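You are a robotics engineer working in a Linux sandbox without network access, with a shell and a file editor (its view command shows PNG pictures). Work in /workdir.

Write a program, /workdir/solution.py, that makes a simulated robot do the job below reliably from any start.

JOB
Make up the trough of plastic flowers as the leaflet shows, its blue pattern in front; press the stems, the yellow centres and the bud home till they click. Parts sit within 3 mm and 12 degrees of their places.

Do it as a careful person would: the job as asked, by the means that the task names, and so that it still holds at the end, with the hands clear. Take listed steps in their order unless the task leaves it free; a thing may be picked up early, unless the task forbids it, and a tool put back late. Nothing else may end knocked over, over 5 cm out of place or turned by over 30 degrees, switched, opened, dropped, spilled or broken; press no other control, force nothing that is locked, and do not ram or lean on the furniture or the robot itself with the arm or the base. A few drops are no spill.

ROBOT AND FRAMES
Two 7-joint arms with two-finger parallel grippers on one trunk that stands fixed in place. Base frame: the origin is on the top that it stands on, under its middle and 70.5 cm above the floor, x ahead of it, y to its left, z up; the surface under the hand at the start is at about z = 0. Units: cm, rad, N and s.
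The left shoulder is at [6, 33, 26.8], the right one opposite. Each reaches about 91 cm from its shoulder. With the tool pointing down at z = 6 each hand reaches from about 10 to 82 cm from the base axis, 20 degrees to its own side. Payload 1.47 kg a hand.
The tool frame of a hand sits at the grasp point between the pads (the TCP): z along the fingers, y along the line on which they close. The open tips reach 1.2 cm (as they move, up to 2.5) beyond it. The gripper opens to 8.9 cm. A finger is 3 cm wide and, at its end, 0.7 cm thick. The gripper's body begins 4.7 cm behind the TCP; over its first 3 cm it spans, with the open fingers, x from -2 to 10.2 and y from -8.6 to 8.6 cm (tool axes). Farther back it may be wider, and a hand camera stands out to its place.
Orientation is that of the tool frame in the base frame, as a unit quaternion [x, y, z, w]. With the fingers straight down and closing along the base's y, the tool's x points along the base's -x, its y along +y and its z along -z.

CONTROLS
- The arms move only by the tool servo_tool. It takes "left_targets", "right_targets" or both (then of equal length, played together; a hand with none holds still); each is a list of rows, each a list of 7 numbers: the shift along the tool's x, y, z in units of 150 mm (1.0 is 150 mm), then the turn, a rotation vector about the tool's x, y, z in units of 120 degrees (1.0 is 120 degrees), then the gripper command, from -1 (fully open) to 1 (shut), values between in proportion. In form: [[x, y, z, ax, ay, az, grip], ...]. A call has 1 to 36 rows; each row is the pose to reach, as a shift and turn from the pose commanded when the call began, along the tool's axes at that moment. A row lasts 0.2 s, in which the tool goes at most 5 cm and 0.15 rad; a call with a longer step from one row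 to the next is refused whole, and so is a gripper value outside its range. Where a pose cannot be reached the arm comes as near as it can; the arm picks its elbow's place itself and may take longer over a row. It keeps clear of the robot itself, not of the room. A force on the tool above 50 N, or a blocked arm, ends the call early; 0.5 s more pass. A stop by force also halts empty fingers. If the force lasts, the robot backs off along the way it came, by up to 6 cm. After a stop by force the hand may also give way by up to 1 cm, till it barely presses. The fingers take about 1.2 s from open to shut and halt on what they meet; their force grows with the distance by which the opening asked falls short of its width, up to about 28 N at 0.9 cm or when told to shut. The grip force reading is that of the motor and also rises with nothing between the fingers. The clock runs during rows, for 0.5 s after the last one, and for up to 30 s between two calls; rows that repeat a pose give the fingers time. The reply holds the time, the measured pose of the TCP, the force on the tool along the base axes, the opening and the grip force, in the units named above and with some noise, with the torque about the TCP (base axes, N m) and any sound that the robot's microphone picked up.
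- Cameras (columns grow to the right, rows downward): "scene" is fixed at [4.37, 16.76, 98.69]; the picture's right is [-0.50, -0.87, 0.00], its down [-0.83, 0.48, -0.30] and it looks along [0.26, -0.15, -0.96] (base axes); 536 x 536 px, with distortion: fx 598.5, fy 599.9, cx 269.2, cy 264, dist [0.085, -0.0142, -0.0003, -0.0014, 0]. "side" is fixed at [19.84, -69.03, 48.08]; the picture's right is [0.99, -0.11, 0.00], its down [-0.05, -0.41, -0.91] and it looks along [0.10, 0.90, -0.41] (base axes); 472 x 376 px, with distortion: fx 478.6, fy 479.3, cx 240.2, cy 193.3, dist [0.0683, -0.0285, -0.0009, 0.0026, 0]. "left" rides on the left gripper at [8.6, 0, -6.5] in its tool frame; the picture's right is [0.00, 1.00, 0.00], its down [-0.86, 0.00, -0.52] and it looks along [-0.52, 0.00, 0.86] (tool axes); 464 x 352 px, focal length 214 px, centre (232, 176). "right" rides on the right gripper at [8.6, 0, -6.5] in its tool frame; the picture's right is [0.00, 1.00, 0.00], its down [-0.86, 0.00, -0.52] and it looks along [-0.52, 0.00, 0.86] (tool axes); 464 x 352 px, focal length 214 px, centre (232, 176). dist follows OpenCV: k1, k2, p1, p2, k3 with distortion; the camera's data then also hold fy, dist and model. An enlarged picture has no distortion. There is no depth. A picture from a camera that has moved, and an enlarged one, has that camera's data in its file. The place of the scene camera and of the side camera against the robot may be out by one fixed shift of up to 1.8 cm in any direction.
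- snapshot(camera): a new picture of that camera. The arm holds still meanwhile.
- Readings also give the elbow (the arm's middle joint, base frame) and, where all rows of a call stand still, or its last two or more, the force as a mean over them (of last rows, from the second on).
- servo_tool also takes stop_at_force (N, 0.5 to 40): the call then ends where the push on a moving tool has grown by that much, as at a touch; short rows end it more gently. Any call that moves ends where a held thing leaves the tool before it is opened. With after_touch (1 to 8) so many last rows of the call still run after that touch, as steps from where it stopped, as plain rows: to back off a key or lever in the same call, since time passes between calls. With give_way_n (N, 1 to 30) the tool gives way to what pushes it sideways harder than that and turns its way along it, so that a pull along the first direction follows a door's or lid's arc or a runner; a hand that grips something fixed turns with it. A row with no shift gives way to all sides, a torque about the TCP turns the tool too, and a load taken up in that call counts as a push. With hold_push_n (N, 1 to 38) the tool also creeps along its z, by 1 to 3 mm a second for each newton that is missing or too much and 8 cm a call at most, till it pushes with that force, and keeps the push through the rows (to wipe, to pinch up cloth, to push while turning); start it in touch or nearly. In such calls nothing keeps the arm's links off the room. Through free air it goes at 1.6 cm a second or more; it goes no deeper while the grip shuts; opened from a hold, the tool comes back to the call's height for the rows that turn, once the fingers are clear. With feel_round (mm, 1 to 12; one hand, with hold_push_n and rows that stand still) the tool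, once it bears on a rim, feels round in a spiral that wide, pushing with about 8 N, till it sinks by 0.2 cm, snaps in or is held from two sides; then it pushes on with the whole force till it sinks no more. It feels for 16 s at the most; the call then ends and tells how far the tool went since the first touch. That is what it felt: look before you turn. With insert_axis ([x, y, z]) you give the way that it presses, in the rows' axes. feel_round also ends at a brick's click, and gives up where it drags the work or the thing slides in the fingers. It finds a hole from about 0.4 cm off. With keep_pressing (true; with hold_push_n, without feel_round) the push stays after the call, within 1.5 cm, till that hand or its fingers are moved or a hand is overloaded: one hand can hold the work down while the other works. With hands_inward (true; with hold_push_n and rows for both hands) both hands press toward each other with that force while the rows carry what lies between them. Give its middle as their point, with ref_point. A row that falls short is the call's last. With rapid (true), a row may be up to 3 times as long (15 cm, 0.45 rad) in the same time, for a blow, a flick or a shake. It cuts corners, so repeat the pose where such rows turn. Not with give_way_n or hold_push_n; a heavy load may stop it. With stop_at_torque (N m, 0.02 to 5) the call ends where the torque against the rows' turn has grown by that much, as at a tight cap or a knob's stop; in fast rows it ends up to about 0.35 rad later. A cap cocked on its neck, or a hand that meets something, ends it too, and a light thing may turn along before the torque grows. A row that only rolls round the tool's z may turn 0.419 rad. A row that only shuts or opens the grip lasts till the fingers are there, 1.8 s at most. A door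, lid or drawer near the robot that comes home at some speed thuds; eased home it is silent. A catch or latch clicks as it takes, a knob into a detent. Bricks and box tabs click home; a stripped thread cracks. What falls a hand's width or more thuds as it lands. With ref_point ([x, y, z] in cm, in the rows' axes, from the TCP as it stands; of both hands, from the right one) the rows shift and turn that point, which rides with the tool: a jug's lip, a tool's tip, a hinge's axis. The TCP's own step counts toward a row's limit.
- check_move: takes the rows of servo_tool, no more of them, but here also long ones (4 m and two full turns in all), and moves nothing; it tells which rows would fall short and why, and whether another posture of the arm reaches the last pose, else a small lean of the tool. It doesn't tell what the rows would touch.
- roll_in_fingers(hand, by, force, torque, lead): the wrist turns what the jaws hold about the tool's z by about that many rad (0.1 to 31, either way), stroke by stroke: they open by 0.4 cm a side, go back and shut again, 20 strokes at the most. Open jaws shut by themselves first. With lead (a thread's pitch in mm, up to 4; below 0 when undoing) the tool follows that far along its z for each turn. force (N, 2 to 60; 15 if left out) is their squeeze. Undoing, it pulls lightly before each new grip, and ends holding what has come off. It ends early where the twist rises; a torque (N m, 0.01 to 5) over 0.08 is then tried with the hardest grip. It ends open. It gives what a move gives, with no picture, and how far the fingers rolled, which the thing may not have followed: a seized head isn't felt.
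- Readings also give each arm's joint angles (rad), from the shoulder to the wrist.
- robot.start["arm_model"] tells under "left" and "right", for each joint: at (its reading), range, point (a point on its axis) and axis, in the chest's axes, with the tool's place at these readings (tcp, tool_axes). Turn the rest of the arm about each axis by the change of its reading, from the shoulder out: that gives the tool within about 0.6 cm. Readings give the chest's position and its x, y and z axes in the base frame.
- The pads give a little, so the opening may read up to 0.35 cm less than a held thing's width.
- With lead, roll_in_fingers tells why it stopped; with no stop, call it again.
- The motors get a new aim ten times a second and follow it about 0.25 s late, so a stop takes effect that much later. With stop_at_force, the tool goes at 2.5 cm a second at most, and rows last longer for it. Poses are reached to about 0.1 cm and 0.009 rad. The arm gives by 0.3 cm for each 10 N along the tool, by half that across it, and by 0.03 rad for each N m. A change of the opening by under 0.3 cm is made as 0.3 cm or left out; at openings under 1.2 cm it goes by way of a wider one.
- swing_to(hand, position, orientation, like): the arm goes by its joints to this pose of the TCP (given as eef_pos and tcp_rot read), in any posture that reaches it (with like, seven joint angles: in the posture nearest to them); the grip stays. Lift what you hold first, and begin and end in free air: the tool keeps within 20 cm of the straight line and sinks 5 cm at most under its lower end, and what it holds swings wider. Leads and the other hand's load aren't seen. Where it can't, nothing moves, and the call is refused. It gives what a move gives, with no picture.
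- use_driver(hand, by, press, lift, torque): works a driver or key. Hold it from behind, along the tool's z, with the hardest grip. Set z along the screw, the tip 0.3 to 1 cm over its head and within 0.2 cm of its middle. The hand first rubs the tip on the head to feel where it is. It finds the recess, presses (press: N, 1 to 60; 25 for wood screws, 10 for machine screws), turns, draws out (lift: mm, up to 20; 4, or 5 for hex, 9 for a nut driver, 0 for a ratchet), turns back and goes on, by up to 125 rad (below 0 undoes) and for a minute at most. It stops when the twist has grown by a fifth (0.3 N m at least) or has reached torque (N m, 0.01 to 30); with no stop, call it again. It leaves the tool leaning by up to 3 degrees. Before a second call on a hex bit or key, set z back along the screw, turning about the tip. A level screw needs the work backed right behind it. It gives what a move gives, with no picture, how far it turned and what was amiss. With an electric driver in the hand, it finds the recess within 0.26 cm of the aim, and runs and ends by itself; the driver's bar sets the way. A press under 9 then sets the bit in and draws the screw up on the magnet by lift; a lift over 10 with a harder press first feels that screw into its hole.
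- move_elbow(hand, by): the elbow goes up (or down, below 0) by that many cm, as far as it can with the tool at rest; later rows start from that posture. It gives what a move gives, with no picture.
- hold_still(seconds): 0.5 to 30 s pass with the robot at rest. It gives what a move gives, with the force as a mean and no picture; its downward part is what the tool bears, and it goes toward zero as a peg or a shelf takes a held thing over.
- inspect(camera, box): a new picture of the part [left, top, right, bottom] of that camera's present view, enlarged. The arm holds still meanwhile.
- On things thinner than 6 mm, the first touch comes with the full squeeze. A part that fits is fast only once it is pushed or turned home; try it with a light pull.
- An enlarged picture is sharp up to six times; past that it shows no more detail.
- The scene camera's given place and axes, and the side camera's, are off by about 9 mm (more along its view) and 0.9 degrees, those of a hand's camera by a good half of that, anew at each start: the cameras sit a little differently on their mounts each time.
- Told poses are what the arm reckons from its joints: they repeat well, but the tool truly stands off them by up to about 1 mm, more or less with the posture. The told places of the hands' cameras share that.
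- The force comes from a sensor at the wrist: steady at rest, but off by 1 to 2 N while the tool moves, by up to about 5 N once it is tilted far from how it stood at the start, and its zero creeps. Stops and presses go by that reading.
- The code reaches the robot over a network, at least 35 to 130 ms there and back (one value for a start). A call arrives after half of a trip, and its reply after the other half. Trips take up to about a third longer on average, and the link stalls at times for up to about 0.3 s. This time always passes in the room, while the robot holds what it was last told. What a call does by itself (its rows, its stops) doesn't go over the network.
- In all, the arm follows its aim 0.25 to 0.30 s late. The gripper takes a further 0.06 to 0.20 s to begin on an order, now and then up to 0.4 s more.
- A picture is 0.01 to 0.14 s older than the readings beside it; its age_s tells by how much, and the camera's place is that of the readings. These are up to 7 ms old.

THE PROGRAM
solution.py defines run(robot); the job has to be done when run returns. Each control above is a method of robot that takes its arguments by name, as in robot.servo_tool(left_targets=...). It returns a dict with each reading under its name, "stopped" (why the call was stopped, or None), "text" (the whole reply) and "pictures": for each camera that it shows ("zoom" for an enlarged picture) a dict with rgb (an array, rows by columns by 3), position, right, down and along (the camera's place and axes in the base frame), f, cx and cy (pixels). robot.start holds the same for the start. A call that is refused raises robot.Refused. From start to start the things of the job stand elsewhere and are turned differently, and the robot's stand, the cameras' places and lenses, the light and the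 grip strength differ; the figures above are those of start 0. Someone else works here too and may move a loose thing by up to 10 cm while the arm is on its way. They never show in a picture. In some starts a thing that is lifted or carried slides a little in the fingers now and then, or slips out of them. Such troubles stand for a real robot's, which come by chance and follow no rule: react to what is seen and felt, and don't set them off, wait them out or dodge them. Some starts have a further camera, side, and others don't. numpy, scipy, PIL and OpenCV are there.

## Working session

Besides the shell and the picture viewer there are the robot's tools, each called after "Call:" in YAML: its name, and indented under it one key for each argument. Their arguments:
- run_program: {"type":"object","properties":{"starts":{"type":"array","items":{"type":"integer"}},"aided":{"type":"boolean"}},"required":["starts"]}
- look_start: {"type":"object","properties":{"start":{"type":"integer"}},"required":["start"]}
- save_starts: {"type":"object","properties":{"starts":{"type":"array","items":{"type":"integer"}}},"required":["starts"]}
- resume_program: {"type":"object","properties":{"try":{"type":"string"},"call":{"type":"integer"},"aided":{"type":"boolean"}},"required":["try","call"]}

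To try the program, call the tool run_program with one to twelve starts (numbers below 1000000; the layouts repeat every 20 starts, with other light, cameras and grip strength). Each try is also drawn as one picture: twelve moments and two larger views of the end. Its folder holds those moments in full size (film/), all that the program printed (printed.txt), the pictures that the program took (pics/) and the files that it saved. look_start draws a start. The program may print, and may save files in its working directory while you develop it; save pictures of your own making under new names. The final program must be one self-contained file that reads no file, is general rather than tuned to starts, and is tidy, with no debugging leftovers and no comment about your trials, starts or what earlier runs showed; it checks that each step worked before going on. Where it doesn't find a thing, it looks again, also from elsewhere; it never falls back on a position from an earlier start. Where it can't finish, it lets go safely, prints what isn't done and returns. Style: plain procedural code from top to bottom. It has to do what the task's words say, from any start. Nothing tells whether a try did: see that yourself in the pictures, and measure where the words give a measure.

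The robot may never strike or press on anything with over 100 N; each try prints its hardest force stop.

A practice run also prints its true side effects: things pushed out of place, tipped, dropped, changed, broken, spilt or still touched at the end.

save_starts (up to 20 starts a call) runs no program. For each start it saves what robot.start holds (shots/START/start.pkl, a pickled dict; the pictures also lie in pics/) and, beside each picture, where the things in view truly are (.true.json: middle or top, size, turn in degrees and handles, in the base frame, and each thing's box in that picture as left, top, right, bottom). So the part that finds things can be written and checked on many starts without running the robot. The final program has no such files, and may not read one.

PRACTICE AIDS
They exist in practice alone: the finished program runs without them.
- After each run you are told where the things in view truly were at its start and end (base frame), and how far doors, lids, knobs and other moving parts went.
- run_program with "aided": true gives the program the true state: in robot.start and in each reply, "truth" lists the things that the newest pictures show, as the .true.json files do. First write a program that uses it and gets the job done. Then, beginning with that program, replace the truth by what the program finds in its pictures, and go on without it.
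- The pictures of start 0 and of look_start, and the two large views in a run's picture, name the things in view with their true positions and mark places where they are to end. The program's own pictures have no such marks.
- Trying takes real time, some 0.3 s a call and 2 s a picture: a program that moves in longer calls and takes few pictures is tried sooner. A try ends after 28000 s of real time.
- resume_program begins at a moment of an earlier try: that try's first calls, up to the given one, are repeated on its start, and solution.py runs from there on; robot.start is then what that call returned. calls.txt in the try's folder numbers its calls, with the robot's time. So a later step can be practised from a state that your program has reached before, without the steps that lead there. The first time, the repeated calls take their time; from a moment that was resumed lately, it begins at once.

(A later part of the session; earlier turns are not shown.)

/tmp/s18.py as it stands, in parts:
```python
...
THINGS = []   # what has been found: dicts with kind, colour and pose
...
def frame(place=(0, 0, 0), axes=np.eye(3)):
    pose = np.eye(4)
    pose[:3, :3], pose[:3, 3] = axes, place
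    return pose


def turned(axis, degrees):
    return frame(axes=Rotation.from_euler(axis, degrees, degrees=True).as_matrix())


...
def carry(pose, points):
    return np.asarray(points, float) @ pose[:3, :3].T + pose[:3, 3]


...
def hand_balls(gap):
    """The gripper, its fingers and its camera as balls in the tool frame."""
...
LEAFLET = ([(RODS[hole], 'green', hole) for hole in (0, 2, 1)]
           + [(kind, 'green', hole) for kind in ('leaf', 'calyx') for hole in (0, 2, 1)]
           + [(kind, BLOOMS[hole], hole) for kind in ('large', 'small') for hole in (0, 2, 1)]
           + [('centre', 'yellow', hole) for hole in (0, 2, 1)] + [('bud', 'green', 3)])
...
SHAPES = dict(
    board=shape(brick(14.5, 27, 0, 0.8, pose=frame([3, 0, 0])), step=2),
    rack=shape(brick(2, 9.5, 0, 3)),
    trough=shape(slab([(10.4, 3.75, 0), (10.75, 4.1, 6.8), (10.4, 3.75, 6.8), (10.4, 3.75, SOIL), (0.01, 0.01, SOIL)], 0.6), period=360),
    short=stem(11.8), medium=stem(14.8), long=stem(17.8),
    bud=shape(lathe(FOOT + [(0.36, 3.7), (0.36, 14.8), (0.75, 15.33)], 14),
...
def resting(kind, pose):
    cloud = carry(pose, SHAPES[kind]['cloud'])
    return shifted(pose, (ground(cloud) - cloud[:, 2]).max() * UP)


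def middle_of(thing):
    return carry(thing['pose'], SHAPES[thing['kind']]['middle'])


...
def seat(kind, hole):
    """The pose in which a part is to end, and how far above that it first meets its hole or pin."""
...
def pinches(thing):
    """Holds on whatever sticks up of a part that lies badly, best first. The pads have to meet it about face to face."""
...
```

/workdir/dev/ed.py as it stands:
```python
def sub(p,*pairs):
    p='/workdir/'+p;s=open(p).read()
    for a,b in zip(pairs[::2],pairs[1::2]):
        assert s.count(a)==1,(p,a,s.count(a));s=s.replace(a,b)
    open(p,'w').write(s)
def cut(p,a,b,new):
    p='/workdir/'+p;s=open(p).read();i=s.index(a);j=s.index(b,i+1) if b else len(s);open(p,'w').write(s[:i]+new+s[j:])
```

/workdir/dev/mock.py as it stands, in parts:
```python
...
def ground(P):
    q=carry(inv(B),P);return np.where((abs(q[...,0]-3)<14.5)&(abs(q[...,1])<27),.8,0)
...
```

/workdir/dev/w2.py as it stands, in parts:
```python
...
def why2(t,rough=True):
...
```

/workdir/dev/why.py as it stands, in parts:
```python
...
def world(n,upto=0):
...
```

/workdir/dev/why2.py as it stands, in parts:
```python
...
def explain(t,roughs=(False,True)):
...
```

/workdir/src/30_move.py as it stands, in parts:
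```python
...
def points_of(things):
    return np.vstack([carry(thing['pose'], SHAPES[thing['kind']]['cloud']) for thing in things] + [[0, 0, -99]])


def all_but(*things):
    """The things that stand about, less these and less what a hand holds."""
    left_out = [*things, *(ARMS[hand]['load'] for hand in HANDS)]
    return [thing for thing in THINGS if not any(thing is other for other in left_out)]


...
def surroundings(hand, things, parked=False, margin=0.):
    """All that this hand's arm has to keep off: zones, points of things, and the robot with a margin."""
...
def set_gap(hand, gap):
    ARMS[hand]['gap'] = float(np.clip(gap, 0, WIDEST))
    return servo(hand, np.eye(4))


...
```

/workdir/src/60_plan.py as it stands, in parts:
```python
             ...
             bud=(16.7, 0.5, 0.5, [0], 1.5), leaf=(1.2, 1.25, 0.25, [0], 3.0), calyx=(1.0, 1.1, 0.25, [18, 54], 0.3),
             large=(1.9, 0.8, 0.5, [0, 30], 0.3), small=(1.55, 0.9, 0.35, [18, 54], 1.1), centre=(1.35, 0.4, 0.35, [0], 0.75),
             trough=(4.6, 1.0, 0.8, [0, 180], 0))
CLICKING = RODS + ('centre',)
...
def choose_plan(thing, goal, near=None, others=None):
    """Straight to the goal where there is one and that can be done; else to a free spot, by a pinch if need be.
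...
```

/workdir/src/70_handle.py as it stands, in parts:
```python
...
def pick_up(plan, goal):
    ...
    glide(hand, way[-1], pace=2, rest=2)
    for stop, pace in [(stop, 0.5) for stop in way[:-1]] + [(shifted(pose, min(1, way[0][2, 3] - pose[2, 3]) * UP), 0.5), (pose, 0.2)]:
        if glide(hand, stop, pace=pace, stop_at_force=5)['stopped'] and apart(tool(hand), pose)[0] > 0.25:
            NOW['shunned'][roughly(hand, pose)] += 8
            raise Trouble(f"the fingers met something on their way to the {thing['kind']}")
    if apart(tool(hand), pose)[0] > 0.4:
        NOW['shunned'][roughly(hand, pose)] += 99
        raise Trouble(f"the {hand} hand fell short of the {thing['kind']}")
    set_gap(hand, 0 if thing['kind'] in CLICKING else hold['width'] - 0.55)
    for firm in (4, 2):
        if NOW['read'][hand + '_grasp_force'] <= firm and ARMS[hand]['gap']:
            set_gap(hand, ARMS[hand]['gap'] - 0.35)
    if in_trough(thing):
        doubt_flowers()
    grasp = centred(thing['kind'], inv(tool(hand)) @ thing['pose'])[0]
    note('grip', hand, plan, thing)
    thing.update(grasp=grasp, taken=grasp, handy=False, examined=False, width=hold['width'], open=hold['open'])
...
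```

View /workdir/dev/v.png

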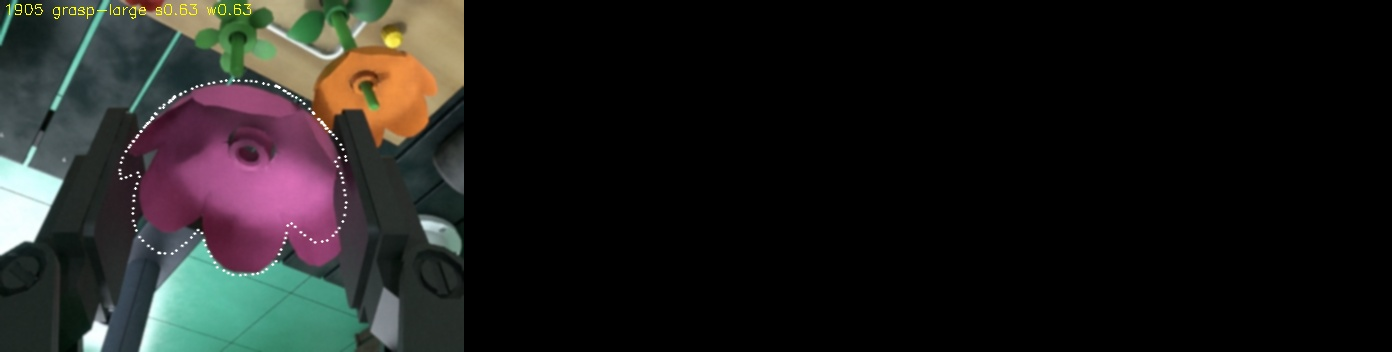

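```bash
cd /workdir; export OMP_NUM_THREADS=1 OPENBLAS_NUM_THREADS=1; python - <<'E'
exec(open('dev/ed.py').read())
sub('src/60_plan.py', "small=(1.55, 0.9, 0.35, [18, 54], 1.1)", "small=(1.55, 0.9, 0.35, [34, 70], 1.1)")
sub('src/70_handle.py', "set_gap(hand, 0 if thing['kind'] in CLICKING else hold['width'] - 0.55)", "set_gap(hand, 0 if thing['kind'] in CLICKING else hold['width'] - (0.8 if thing['kind'] == 'small' else 0.55))")
E
grep -h "found \[(" runs/03[034]_*/notes.txt | sed 's/array//g' | cut -c1-120 | sed 's/^[0-9]* found //' | sort | uniq | head -70 | tr -d "'" | tr '\n' ' ' | sed 's/  */ /g'
cat > dev/mc.py <<'E'
exec(open('/workdir/dev/why2.py').read())
seed=int(sys.argv[1]);T=float(sys.argv[2]);rng0=np.random.default_rng(seed);t0=time.time();out=[]
def case(k):
    r=np.random.default_rng(k);n=r.choice([1,3,9,4,5,10,18]);line=int(r.integers(3,18));world(n,line);kind,colour,hole=LEAFLET[line]
    t=[t for t in THINGS if (t['kind'],t['colour'])==(kind,colour) and 'hole' not in t][0];F=SHAPES[kind]
    ot=cKDTree(points_of([o for o in all_but(t)]))
    for _ in range(999):
        p=carry(B,[r.uniform(-13,16),r.uniform(-18,18),0]);u=r.random()
        sl=(0 if u<.2 else 90 if u<.9 else 180) if kind=='centre' else (0 if u<.5 else 180 if u<.85 or kind!='leaf' else 78)
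        P=resting(kind,frame(p)@turned('z',r.uniform(0,360))@turned('x',sl)@turned('z',0 if kind=='leaf' else r.uniform(0,360))@frame(-F['middle']))
        c=carry(P,F['cloud']);g=ground(c,0)
        if ot.query(c[c[:,2]>g.max()+.3])[0].min()>0.12 and np.ptp(g)<0.1: break
    t['pose']=P
    return t,seat(kind,hole)[0],(k,int(n),kind,hole,sl,(middle_of(t)-B[:3,3]).round(1).tolist())
if __name__=='__main__':
  for k in (range(seed,seed+9999) if len(sys.argv)<4 else map(int,sys.argv[3:])):
    if time.time()-t0>T: break
    t,goal,d=case(k);t1=time.time();p=choose_plan(t,goal)
    print(d,'NONE' if not p else ('direct' if p['direct'] else 'stage')+f" c{p['cost']:.0f} w{p['hold']['width']:.1f}",f'{time.time()-t1:.0f}s',flush=True)
E
(python dev/mc.py 0 330 > /tmp/mc0.txt 2>&1 &); python dev/mc.py 1000 330 > /tmp/mc1.txt 2>&1; sleep 5; cat /tmp/mc?.txt | wc -l; grep -h NONE /tmp/mc?.txt
```

```text
[(bud, green, ([44.06, 5.44, 10.07]), 0)] [] [(bud, green, ([44.08, 5.45, 10.07]), 0)] [] [(calyx, green, ([13.22, 21.96, 0.57]), 0)] [] [(calyx, green, ([13.23, 21.99, 0.57]), 0)] [] [(calyx, green, ([17.74, 29.83, 0.58]), 0)] [] [(calyx, green, ([17.76, 29.77, 0.58]), 0)] [] [(calyx, green, ([17.79, 29.8 , 0.65]), 6), (leaf, green, ([17.66, 39.58, 1.27]), 8)] [] [(calyx, green, ([24.77, 13.82, 1.36]), 179)] [] [(calyx, green, ([28.79, 6.66, 7.55]), 0)] [] [(calyx, green, ([34.37, 33.32, 1.37]), 0)] [] [(calyx, green, ([35.7 , -7.3 , 2.22]), 53)] [] [(calyx, green, ([40.3 , 2.23, 1.39]), 0)] [] [(centre, yellow, ([15.6 , 14.53, 0.91]), 83)] [] [(centre, yellow, ([15.92, 15.17, 0.99]), 78)] [] [(centre, yellow, ([16.58, 35.74, 1.64]), 90)] [] [(centre, yellow, ([19.9 , 41.17, 1.7 ]), 100)] [] [(centre, yellow, ([22.93, 14.24, 1.64]), 87)] [] [(centre, yellow, ([24.33, -4.21, 1.58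]), 91)] [] [(centre, yellow, ([30.46, 3.05, 2.03]), 30)] [] [(centre, yellow, ([31.99, -3.54, 1.6 ]), 91)] [] [(centre, yellow, ([40.9 , -2.66, 1.62]), 91)] [] [(centre, yellow, ([49.1 , 27.7 , 1.25]), 26)] [] [(large, pink, ([28.89, 3.07, 1.94]), 0), (small, pink, ([34.46, 9.15, 1.74]), 0), (centre, ye [(leaf, green, ([17.67, 39.54, 1.29]), 7)] [] [(leaf, green, ([17.67, 39.56, 1.29]), 6)] [] [(leaf, green, ([17.69, 39.54, 1.38]), 7), (calyx, green, ([17.75, 29.79, 0.58]), 0)] [] [(leaf, green, ([17.69, 39.55, 1.32]), 6)] [] [(leaf, green, ([17.69, 39.55, 1.39]), 6)] [] [(leaf, green, ([29.85, 25.06, 1.67]), 0)] [] [(leaf, green, ([30.62, 12.97, 9.16]), 2)] [] [(leaf, green, ([32.34, 30.05, 1.67]), 1)] [] [(leaf, green, ([33.13, 23.15, 1.67]), 0)] [] [(leaf, green, ([33.91, 34.05, 1.64]), 0)] [] [(leaf, green, ([34.43, 35.48, 1.66]), 0)] [] [(leaf, green, ([34.59, 28.87, 1.66]), 0)] [] [(leaf, green, ([36.41, 38.99, 1.65]), 0)] [] [(leaf, green, ([41.75, 31.05, 1.86]), 78), (small, red, ([22.09, 12.21, 1.73]), 0)] [] [(small, orange, ([12.92, 11.19, 0.5 ]), 5)] [] [(small, orange, ([13.07, 11.26, 0.9 ]), 0)] [] [(small, orange, ([39.83, 5.1 , 1.72]), 0)] [] [(small, pink, ([32.8 , 10.82, 7.76]), 10)] [] 27
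(1002, 5, 'calyx', 1, 180, [-7.6, -13.7, 1.4]) NONE 13s
```

```bash
cd /workdir; cat /tmp/mc?.txt | cut -c1-110; ps aux --sort=-%cpu | head -4 | cut -c1-150
```

```text
(0, 10, 'small', 0, 0, [-5.2, -16.5, 1.7]) direct c7 w4.1 6s
(1, 4, 'large', 2, 180, [11.8, 13.0, 1.9]) stage c61 w5.9 11s
Traceback (most recent call last):
  File "/workdir/dev/mc.py", line 18, in <module>
    t,goal,d=case(k);t1=time.time();p=choose_plan(t,goal)
             ~~~~^^^
  File "/workdir/dev/mc.py", line 12, in case
    if ot.query(c[c[:,2]>g.max()+.3])[0].min()>0.12 and np.ptp(g)<0.1: break
       ~~~~~~~~~~~~~~~~~~~~~~~~~~~~~~~~~~~~~^^
ValueError: zero-size array to reduction operation minimum which has no identity
(1000, 3, 'large', 2, 180, [-7.1, 4.5, 1.9]) stage c63 w5.9 15s
(1001, 18, 'small', 0, 0, [-2.5, 14.9, 1.7]) direct c13 w4.1 3s
(1002, 5, 'calyx', 1, 180, [-7.6, -13.7, 1.4]) NONE 13s
(1003, 9, 'leaf', 1, 180, [-5.6, -0.2, 1.7]) stage c61 w1.6 8s
(1004, 10, 'leaf', 0, 78, [1.3, -6.3, 8.0]) stage c36 w7.2 4s
Traceback (most recent call last):
  File "/workdir/dev/mc.py", line 18, in <module>
    t,goal,d=case(k);t1=time.time();p=choose_plan(t,goal)
             ~~~~^^^
  File "/workdir/dev/mc.py", line 12, in case
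    if ot.query(c[c[:,2]>g.max()+.3])[0].min()>0.12 and np.ptp(g)<0.1: break
       ~~~~~~~~~~~~~~~~~~~~~~~~~~~~~~~~~~~~~^^
ValueError: zero-size array to reduction operation minimum which has no identity
USER       PID %CPU %MEM    VSZ   RSS TTY      STAT START   TIME COMMAND
root         1  0.3  0.3  67760 15544 ?        S<Ll Dec30   5:10 /process_api --firecracker-init --addr 0.0.0.0:2024 --max-ws-buffer-size 32768 --bloc
root     15023  0.1  0.0      0     0 ?        I    22:30   0:01 [kdamond.0]
```

```bash
cd /workdir; export OMP_NUM_THREADS=1 OPENBLAS_NUM_THREADS=1; sed -i 's/if ot.query(c\[c\[:,2\]>g.max()+.3\])\[0\].min()>0.12 and np.ptp(g)<0.1: break/if np.ptp(g)<0.1 and ot.query(c[c[:,2]>g.max()+.3])[0].min()>0.12: break/' dev/mc.py
cat > dev/s10.py <<'E'
__name__='x';sys=__import__('sys');sys.argv=['',0,0];exec(open('/workdir/dev/mc.py').read())
t,goal,d=case(1002);print(d)
P=list(pinches(t));print(len(P),Counter(round(h['width'],1) for h in P))
_h=holds;holds=lambda k,r:P
explain(t,(True,))
ar=surroundings('left',all_but(t),parked=True);out=[]
for h in P:
    T=t['pose']@inv(h['grasp']);b=hand_balls(round(h['width']-.3,1));p=carry(T,b[:,:3]);z=p[:,2]-b[:,3]-0.8
    out.append((round(z.min(),2),lean(T),yaw(T),round(h['width'],2),round(h['cost'],1)))
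print(sorted(out,key=lambda o:-o[0])[:8])
c=SHAPES['calyx']['cloud'];r=np.hypot(c[:,0],c[:,1])
for a in np.arange(0,2,.2): m=(r>=a)&(r<a+.2);print(round(a,1),(c[m,2].min().round(2),c[m,2].max().round(2)) if m.any() else '',end=' ')
E
python dev/s10.py | sed 's/np.float64//g'; cat src/20_mesh.py | sed -n 30,74p;  (timeout 400 python dev/mc.py 0 300 > /tmp/mc0.txt 2>&1 &); timeout 400 python dev/mc.py 1003 300 > /tmp/mc1.txt 2>&1; sleep 15; cat /tmp/mc?.txt | wc -l; grep -h NONE /tmp/mc?.txt
```

```text
(1002, 5, 'calyx', 1, 180, [-7.6, -13.7, 1.4])
726 Counter({(3.4): 438, (3.3): 108, (3.2): 60, (2.3): 36, (2.5): 30, (2.4): 18, (3.1): 18, (2.1): 6, (3.0): 6, (2.2): 6})
-- calyx green [17.929 -5.693  1.38 ] T 180 axis [ 0.  0. -1.] bench [25.5  8. ]
 rough True 0 stances
   left {} []
   right {} []
[((-0.01), -20, 135, (2.5), (7.0)), ((-0.01), 20, 315, (2.5), (7.0)), ((-0.06), 0, 60, (3.44), (1.6)), ((-0.06), 0, 240, (3.44), (1.6)), ((-0.06), 0, 105, (3.39), (1.6)), ((-0.06), 0, 285, (3.39), (1.6)), ((-0.06), 0, 210, (3.4), (1.7)), ((-0.06), 0, 30, (3.4), (1.7))]
0.0 ((0.0), (1.16)) 0.2 ((0.0), (1.16)) 0.4 ((0.0), (1.16)) 0.6 ((0.0), (1.16)) 0.8 ((0.0), (1.16)) 1.0 ((0.83), (0.9)) 1.2 ((0.89), (0.95)) 1.4 ((0.95), (0.99)) 1.6 ((0.99), (1.03)) 1.8      return slab([(0.01, 0.01, low), (x, y, low), (x, y, high), (0.01, 0.01, high)], corner, pose)


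def hub(radius, height):
    return lathe([(0.01, 0), (radius, 0), (radius, height), (0.01, height)])


def petals(count, ribs):
    """A ring of petals. A rib is radius, height, half width, and how far its ends lie in and up."""
    points = [(r - inward * a * a, half * a, z + rise * a * a)
              for r, z, half, inward, rise in ribs for a in np.linspace(-1, 1, 5)]
    return [(carry(turned('z', 360 * k / count), points), grid_faces(len(ribs), 5, False)) for k in range(count)]


def thinned(points, step):
    return points[np.unique(np.round(points / step) @ [1e8, 1e4, 1], return_index=True)[1]]


def surface(pieces, step):
    """Points all over the pieces, about a step apart."""
    cloud = []
    for points, faces in pieces:
        for a, b, c in points[faces]:
            n, m, o = (int(np.linalg.norm(side) / step) + 2 for side in (a - b, b - c, c - a))
            a, b, c = (a, b, c) if n <= min(m, o) else (b, c, a) if m <= o else (c, a, b)
            cloud.append(np.linspace(np.linspace(a, b, min(n, m, o)), c, max(n, m, o)).reshape(-1, 3))
    return thinned(np.vstack(cloud), step)


def shape(pieces, unseen=(), step=0.22, **facts):
    """Join pieces to one mesh. Unseen pieces have another colour: they take up room, but their edges are not looked for."""
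    whole = [*pieces, *unseen]
    starts = np.cumsum([0] + [len(points) for points, _ in whole])
    points = np.vstack([points for points, _ in whole])
    faces = np.vstack([faces + start for (_, faces), start in zip(whole, starts)])
    sides = {}
    for k, face in enumerate(faces[:sum(len(own) for _, own in pieces)]):
        for a, b in zip(face, np.roll(face, 1)):
            sides.setdefault((min(a, b), max(a, b)), []).append(k)
    cloud = surface(whole, step)
    middle = np.array([0, 0, (cloud[:, 2].min() + cloud[:, 2].max()) / 2])
    return dict(pieces=pieces, points=points, faces=faces, edges=np.array(list(sides)), cloud=cloud, middle=middle,
                beside=np.array([(pair[0], pair[-1]) for pair in sides.values()]), height=cloud[:, 2].max(),
                radius=np.linalg.norm(cloud - middle, axis=1).max(), **facts)

74
(8, 10, 'calyx', 2, 0, [-0.3, -4.6, 7.6]) NONE 14s
(14, 3, 'centre', 0, 90, [-2.5, 7.3, 7.8]) NONE 6s
(20, 18, 'calyx', 2, 180, [0.4, -13.6, 1.4]) NONE 15s
(22, 10, 'calyx', 1, 180, [-7.2, -14.8, 1.4]) NONE 14s
(24, 9, 'calyx', 2, 180, [-1.2, 2.7, 7.6]) NONE 9s
(25, 4, 'leaf', 1, 78, [-1.1, -6.1, 8.0]) NONE 4s
(29, 18, 'leaf', 0, 78, [-0.8, -17.0, 1.8]) NONE 4s
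(30, 1, 'calyx', 0, 180, [-0.6, -14.7, 1.4]) NONE 17s
(31, 4, 'centre', 2, 90, [2.0, 4.9, 7.8]) NONE 6s
(34, 1, 'leaf', 0, 78, [-7.8, 13.3, 1.8]) NONE 4s
(35, 1, 'calyx', 1, 180, [0.3, 15.7, 1.4]) NONE 20s
(1006, 4, 'calyx', 1, 180, [-1.2, -5.2, 7.6]) NONE 11s
(1011, 9, 'calyx', 2, 180, [-0.8, 17.4, 1.4]) NONE 14s
(1012, 10, 'calyx', 2, 180, [9.6, -9.4, 1.4]) NONE 9s
(1015, 4, 'calyx', 1, 180, [4.3, -12.8, 1.4]) NONE 13s
(1016, 5, 'calyx', 0, 180, [-0.2, -5.3, 7.6]) NONE 10s
(1019, 9, 'calyx', 0, 180, [-1.5, -1.2, 7.6]) NONE 9s
(1023, 3, 'calyx', 1, 180, [13.3, 14.7, 1.4]) NONE 14s
(1024, 4, 'calyx', 2, 180, [12.7, 11.2, 1.4]) NONE 9s
(1028, 5, 'centre', 0, 0, [-1.8, 6.3, 8.0]) NONE 20s
(1035, 3, 'calyx', 2, 0, [-2.0, -8.3, 7.6]) NONE 14s
(1036, 9, 'calyx', 2, 180, [-9.8, 10.7, 1.4]) NONE 12s
(1037, 9, 'calyx', 2, 180, [10.8, 15.1, 1.4]) NONE 10s
(1038, 4, 'calyx', 2, 180, [8.7, 15.8, 1.4]) NONE 11s
(1039, 4, 'centre', 2, 90, [0.9, 1.9, 7.8]) NONE 7s
```

```bash
cd /workdir; wc -l src/*; cat src/00_head.py src/10_arms.py
```

```text
    94 src/00_head.py
   162 src/10_arms.py
    74 src/20_mesh.py
    56 src/25_shapes.py
   357 src/30_move.py
   273 src/40_see.py
   177 src/50_survey.py
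   203 src/55_find.py
    54 src/58_places.py
   280 src/60_plan.py
   384 src/70_handle.py
   273 src/80_job.py
  2387 total
"""Make up the trough of plastic flowers as the leaflet shows.

Units are cm, N and degrees (joint angles in rad). A pose is a 4 x 4 matrix.
The file runs from the bottom layer up: poses, the arms, the shapes of the
parts, clearance and moves, seeing, handling, and last the job itself.
"""
from collections import Counter
from contextlib import suppress
from functools import cache, lru_cache
from itertools import combinations, product

import cv2
import numpy as np
from numpy.linalg import inv
from scipy import ndimage
from scipy.optimize import least_squares, linear_sum_assignment
from scipy.spatial import cKDTree
from scipy.spatial.distance import cdist
from scipy.spatial.transform import Rotation

HANDS = ('left', 'right')
UP = np.array([0., 0., 1.])
NOW = {}      # the robot, its latest readings and the place of the bench
ARMS = {}     # per hand: joints, camera mount, opening and load
THINGS = []   # what has been found: dicts with kind, colour and pose


class Trouble(Exception):
    """A step did not work out; the caller may try it anew."""


class Lost(Trouble):
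    """A part has got away, and may have brushed others as it fell."""


SETBACKS = (Trouble, ValueError, IndexError, cv2.error)   # the last three come of pictures that show too little


# ---------------------------------------------------------------- poses

def frame(place=(0, 0, 0), axes=np.eye(3)):
    pose = np.eye(4)
    pose[:3, :3], pose[:3, 3] = axes, place
    return pose


def turned(axis, degrees):
    return frame(axes=Rotation.from_euler(axis, degrees, degrees=True).as_matrix())


def shifted(pose, by):
    return frame(pose[:3, 3] + by, pose[:3, :3])


def nudged(pose, change):
    return pose @ frame(change[:3], Rotation.from_rotvec(change[3:]).as_matrix())


def carry(pose, points):
    return np.asarray(points, float) @ pose[:3, :3].T + pose[:3, 3]


def unit(vectors):
    return vectors / (np.linalg.norm(vectors, axis=-1, keepdims=True) + 1e-12)


def apart(a, b):
    """Distance and angle between two poses."""
    step = inv(a) @ b
    return np.linalg.norm(step[:3, 3]), np.degrees(Rotation.from_matrix(step[:3, :3]).magnitude())


def straight(a, b, pace):
    """Poses on the straight way from a to b, at most pace cm, or five times as many degrees, apart."""
    turn, count = Rotation.from_matrix((inv(a) @ b)[:3, :3]).as_rotvec(), int(np.dot(apart(a, b), [1, 0.2]) / pace) + 1
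    return [shifted(nudged(a, np.r_[0, 0, 0, turn * share]), (b - a)[:3, 3] * share) for share in np.linspace(0, 1, count + 1)[1:]]


def tilt(pose):
    return np.degrees(np.arccos(np.clip(pose[2, 2], -1, 1)))


def heading(pose):
    return np.degrees(np.arctan2(pose[1, 0] - pose[0, 1], pose[0, 0] + pose[1, 1]))


def wrapped(degrees, period=360.):
    return (degrees + period / 2) % period - period / 2


def downward(yaw, lean=0., roll=0.):
    """Tool pointing down with its camera toward yaw; lean raises the camera."""
    return turned('z', yaw) @ turned('x', 180) @ turned('y', lean) @ turned('x', roll)


# ---------------------------------------------------------------- the arms

UPPER_ARM = np.array([5.25, 0, 29.3])
FOREARM = np.array([-7.75, 0, 34.25])
WRIST = np.array([-7.6, 0, 24.68])
HINGES = (2, 1, 2, 1, 2, 1, 2)
WIDEST = 8.9
# Within these joint angles the elbow is up and the wrist is not flipped.
NATURAL = np.array([[-2.3, 2.3], [-1.5, 1.8], [-1.2, 1.2], [0.5, 3.1], [-1.7, 1.7], [-0.3, 2.9], [-3.0, 3.0]])


def about_z(angle):
    c, s, o = np.cos(angle), np.sin(angle), np.zeros(len(angle))
    return np.stack([c, -s, o, s, c, o, o, o, o + 1], -1).reshape(-1, 3, 3)


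def about_y(angle):
    c, s, o = np.cos(angle), np.sin(angle), np.zeros(len(angle))
    return np.stack([c, o, s, o, o + 1, o, -s, o, c], -1).reshape(-1, 3, 3)


def read_arms(start):
    for hand in HANDS:
        model = start['arm_model'][hand]
        back, signs = np.eye(3), []
        for axis, at, k in zip(model['axis'], model['at'], HINGES):
            signs.append(np.sign((back @ axis)[k]))
            back = back @ Rotation.from_rotvec(-at * unit(np.array(axis))).as_matrix()
        ARMS[hand] = dict(
            signs=np.array(signs), range=np.array(model['range']),
            shoulder=np.array(model['point'][0]) + start['chest position'],
            roll=np.radians(heading(back @ np.array(model['tool_axes']).T)),
            gap=start[hand + '_finger_gap'], load=None, mount=np.eye(4))


def links(hand, joints):
    """Origins and axes of the seven links, for each row of joint angles."""
    arm = ARMS[hand]
    t = np.atleast_2d(joints) * arm['signs']
    axes = [about_z(t[:, 0])]
    for k in range(1, 6):
        axes.append(axes[-1] @ (about_y if k % 2 else about_z)(t[:, k]))
    axes.append(axes[-1] @ about_z(t[:, 6] + arm['roll']))
    shoulder = np.tile(arm['shoulder'], (len(t), 1))
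    elbow = shoulder + axes[2] @ UPPER_ARM
    wrist = elbow + axes[3] @ FOREARM
    origins = [shoulder, shoulder, elbow, elbow, wrist, wrist, wrist + axes[5] @ WRIST]
    return np.stack(origins, 1), np.stack(axes, 1)


def tool_at(hand, joints):
    origins, axes = links(hand, joints)
    return frame(origins[0, 6], axes[0, 6])


def spare(joints, limits):
    """How far each joint is from the nearer of its limits."""
    return np.minimum(joints - limits[:, 0], limits[:, 1] - joints)


def postures(hand, pose, count=240):
    """Joint angles that give this tool pose, sampled along the last joint."""
    arm = ARMS[hand]
    t7 = np.linspace(-3.0, 3.0, count)
    sixth = pose[:3, :3] @ about_z(-t7 - arm['roll'])
    line = pose[:3, 3] - sixth @ WRIST - arm['shoulder']
    span = np.linalg.norm(line, axis=1)
    a, b = np.linalg.norm(UPPER_ARM), np.linalg.norm(FOREARM)
    bend = (span ** 2 - a ** 2 - b ** 2) / (2 * a * b)
    t4 = np.arctan2(*UPPER_ARM[::2]) - np.arctan2(*FOREARM[::2]) + np.arccos(np.clip(bend, -1, 1))
    chord = UPPER_ARM + about_y(t4) @ FOREARM
    slant = np.arctan2(chord[:, 0], chord[:, 2])
    aim = about_z(np.arctan2(line[:, 1], line[:, 0])) @ about_y(np.arccos(line[:, 2] / span))
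    y = np.einsum('nji,nj->ni', aim, sixth[:, :, 1])
    swivel = -np.cos(t4 - slant) * y[:, 2] / (np.sin(t4 - slant) * np.hypot(y[:, 0], y[:, 1]) + 1e-12)
    found = []
    for side in (1, -1):
        psi = np.arctan2(y[:, 1], y[:, 0]) + side * np.arccos(np.clip(swivel, -1, 1))
        third = aim @ about_z(psi) @ about_y(-slant)
        rest = np.swapaxes(third @ about_y(t4), 1, 2) @ sixth
        t5, t6 = np.arctan2(-rest[:, 0, 1], rest[:, 1, 1]), np.arctan2(-rest[:, 2, 0], rest[:, 2, 2])
        for s in (1, -1):
            t1 = np.arctan2(s * third[:, 1, 2], s * third[:, 0, 2])
            t2 = s * np.arccos(np.clip(third[:, 2, 2], -1, 1))
            t3 = np.arctan2(s * third[:, 2, 1], -s * third[:, 2, 0])
            joints = np.stack([t1, t2, t3, t4, t5, t6, t7], 1) * arm['signs']
            found.append(joints[(spare(joints, arm['range']) > 0.12).all(1) & (abs(bend) < 0.985) & (abs(swivel) < 1)])
    return np.concatenate(found)


def leverage(origins, axes):
    """How the tool shifts (in units of 30 cm) and turns as each joint turns."""
    hinges = axes[:, range(7), :, HINGES].transpose(1, 0, 2)
    return np.concatenate([np.cross(hinges, origins[:, 6:] - origins) / 30, hinges], 2).transpose(0, 2, 1)


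def agility(hand, joints):
    """About 0.3 in a handy posture; near 0 where the tool can hardly move in some direction."""
    return np.linalg.svd(leverage(*links(hand, joints)), compute_uv=False)[:, -1]


def led(hand, joints, poses):
    """The postures that the arm takes up, from each of these, as its tool is led through poses close together.

    It turns its joints as little as it can.
    """
    joints, found = np.atleast_2d(joints), []
    for pose in poses:
        for _ in range(2):
            origins, axes = links(hand, joints)
            miss = np.c_[(pose[:3, 3] - origins[:, 6]) / 30, np.cross(axes[:, 6], pose[:3, :3], axisa=1, axisb=0).sum(1) / 2]
            lever = leverage(origins, axes)
            pull = np.linalg.solve(lever @ lever.transpose(0, 2, 1) + 1e-4 * np.eye(6), miss[..., None])
            joints = joints + (lever * pull).sum(1) * ARMS[hand]['signs']
        found.append(joints)
    return np.array(found)


def tip_reach(gap):
    """How far the finger tips stand beyond the tool point at this opening."""
    return np.sqrt(5.5 ** 2 - (gap / 2 - 0.9) ** 2) - 3.0


def chain(points, radius):
    """Balls (x, y, z, r) along a broken line."""
    balls = [[*points[0], radius]]
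        count = int(np.ceil(np.linalg.norm(np.subtract(b, a)) / radius))
        balls += [[*p, radius] for p in np.linspace(a, b, count + 1)[1:]]
    return balls


ARM_HULL = [
    (1, chain([(0, 0, 0), (0, -8, 0), (0, -8, 9), (0, 0, 13), (0, 0, 20)], 5.5)),
    (2, chain([(-5.25, 0, -9), (-3, -5, -4), (0, -6, 0)], 5.5)),
    (3, chain([(0, 6, 0), (-7.75, 3, 3), (-7.75, 0, 16)], 6.0)),
    (4, chain([(0, 0, -18), (0, 8, -9), (0, 8, 0), (0, -2, 0)], 4.8)),
    (5, chain([(0, 0, 0), (-7.6, 0, 0)], 5.3) + chain([(-7.6, 0, 4), (-7.6, 0, 9)], 4.6))]
ARM_LINK = np.array([k for k, balls in ARM_HULL for _ in balls])
ARM_BALLS = np.array([ball for _, balls in ARM_HULL for ball in balls], float)


@lru_cache(maxsize=200)
def hand_balls(gap):
    """The gripper, its fingers and its camera as balls in the tool frame."""
    tip, y = tip_reach(gap), gap / 2
    half = chain([(x, y + 0.35, tip - z) for x, z in ((-1.15, 3.7), (-1.15, 0.36), (1.15, 0.36), (1.15, 3.7))], 0.36)
    half += chain([(0, y + 0.7, tip - 1.3), (0, y + 0.7, tip - 3.7)], 0.7)
    for x in (-0.6, 0.6):
        half += chain([(x, y + 1.3, tip - 4.9), (x, y + 2.8, tip - 6.0), (x / 3, 4.1 + 0.36 * gap, tip - 7.0)], 1.3)
        half += [[x, 1.1, -6.7, 2.2], [x, 3.3, -6.7, 2.2]]
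    half += [[0, 0.7, -9.5, 3.4], [0, 2.2, -9.5, 3.4], [0, 1.5, -13, 4.0]]
    middle = [[-4.2, 0, -9, 2.3], [-4.2, 0, -11.3, 2.3], [2.2, 0, -5.3, 0.9], [4.5, 0, -9, 1.5], [8.9, 0, -7.0, 2.3], [6.2, 0, -10.2, 1.4]]
    return np.vstack([half, np.array(half) * [1, -1, 1, 1], middle])


def arm_points(hand, joints):
    origins, axes = links(hand, joints)
    centres = ARM_BALLS[:, :3] * [1, 1 if hand == 'left' else -1, 1]
    return origins[:, ARM_LINK] + np.einsum('nkij,kj->nki', axes[:, ARM_LINK], centres)
```

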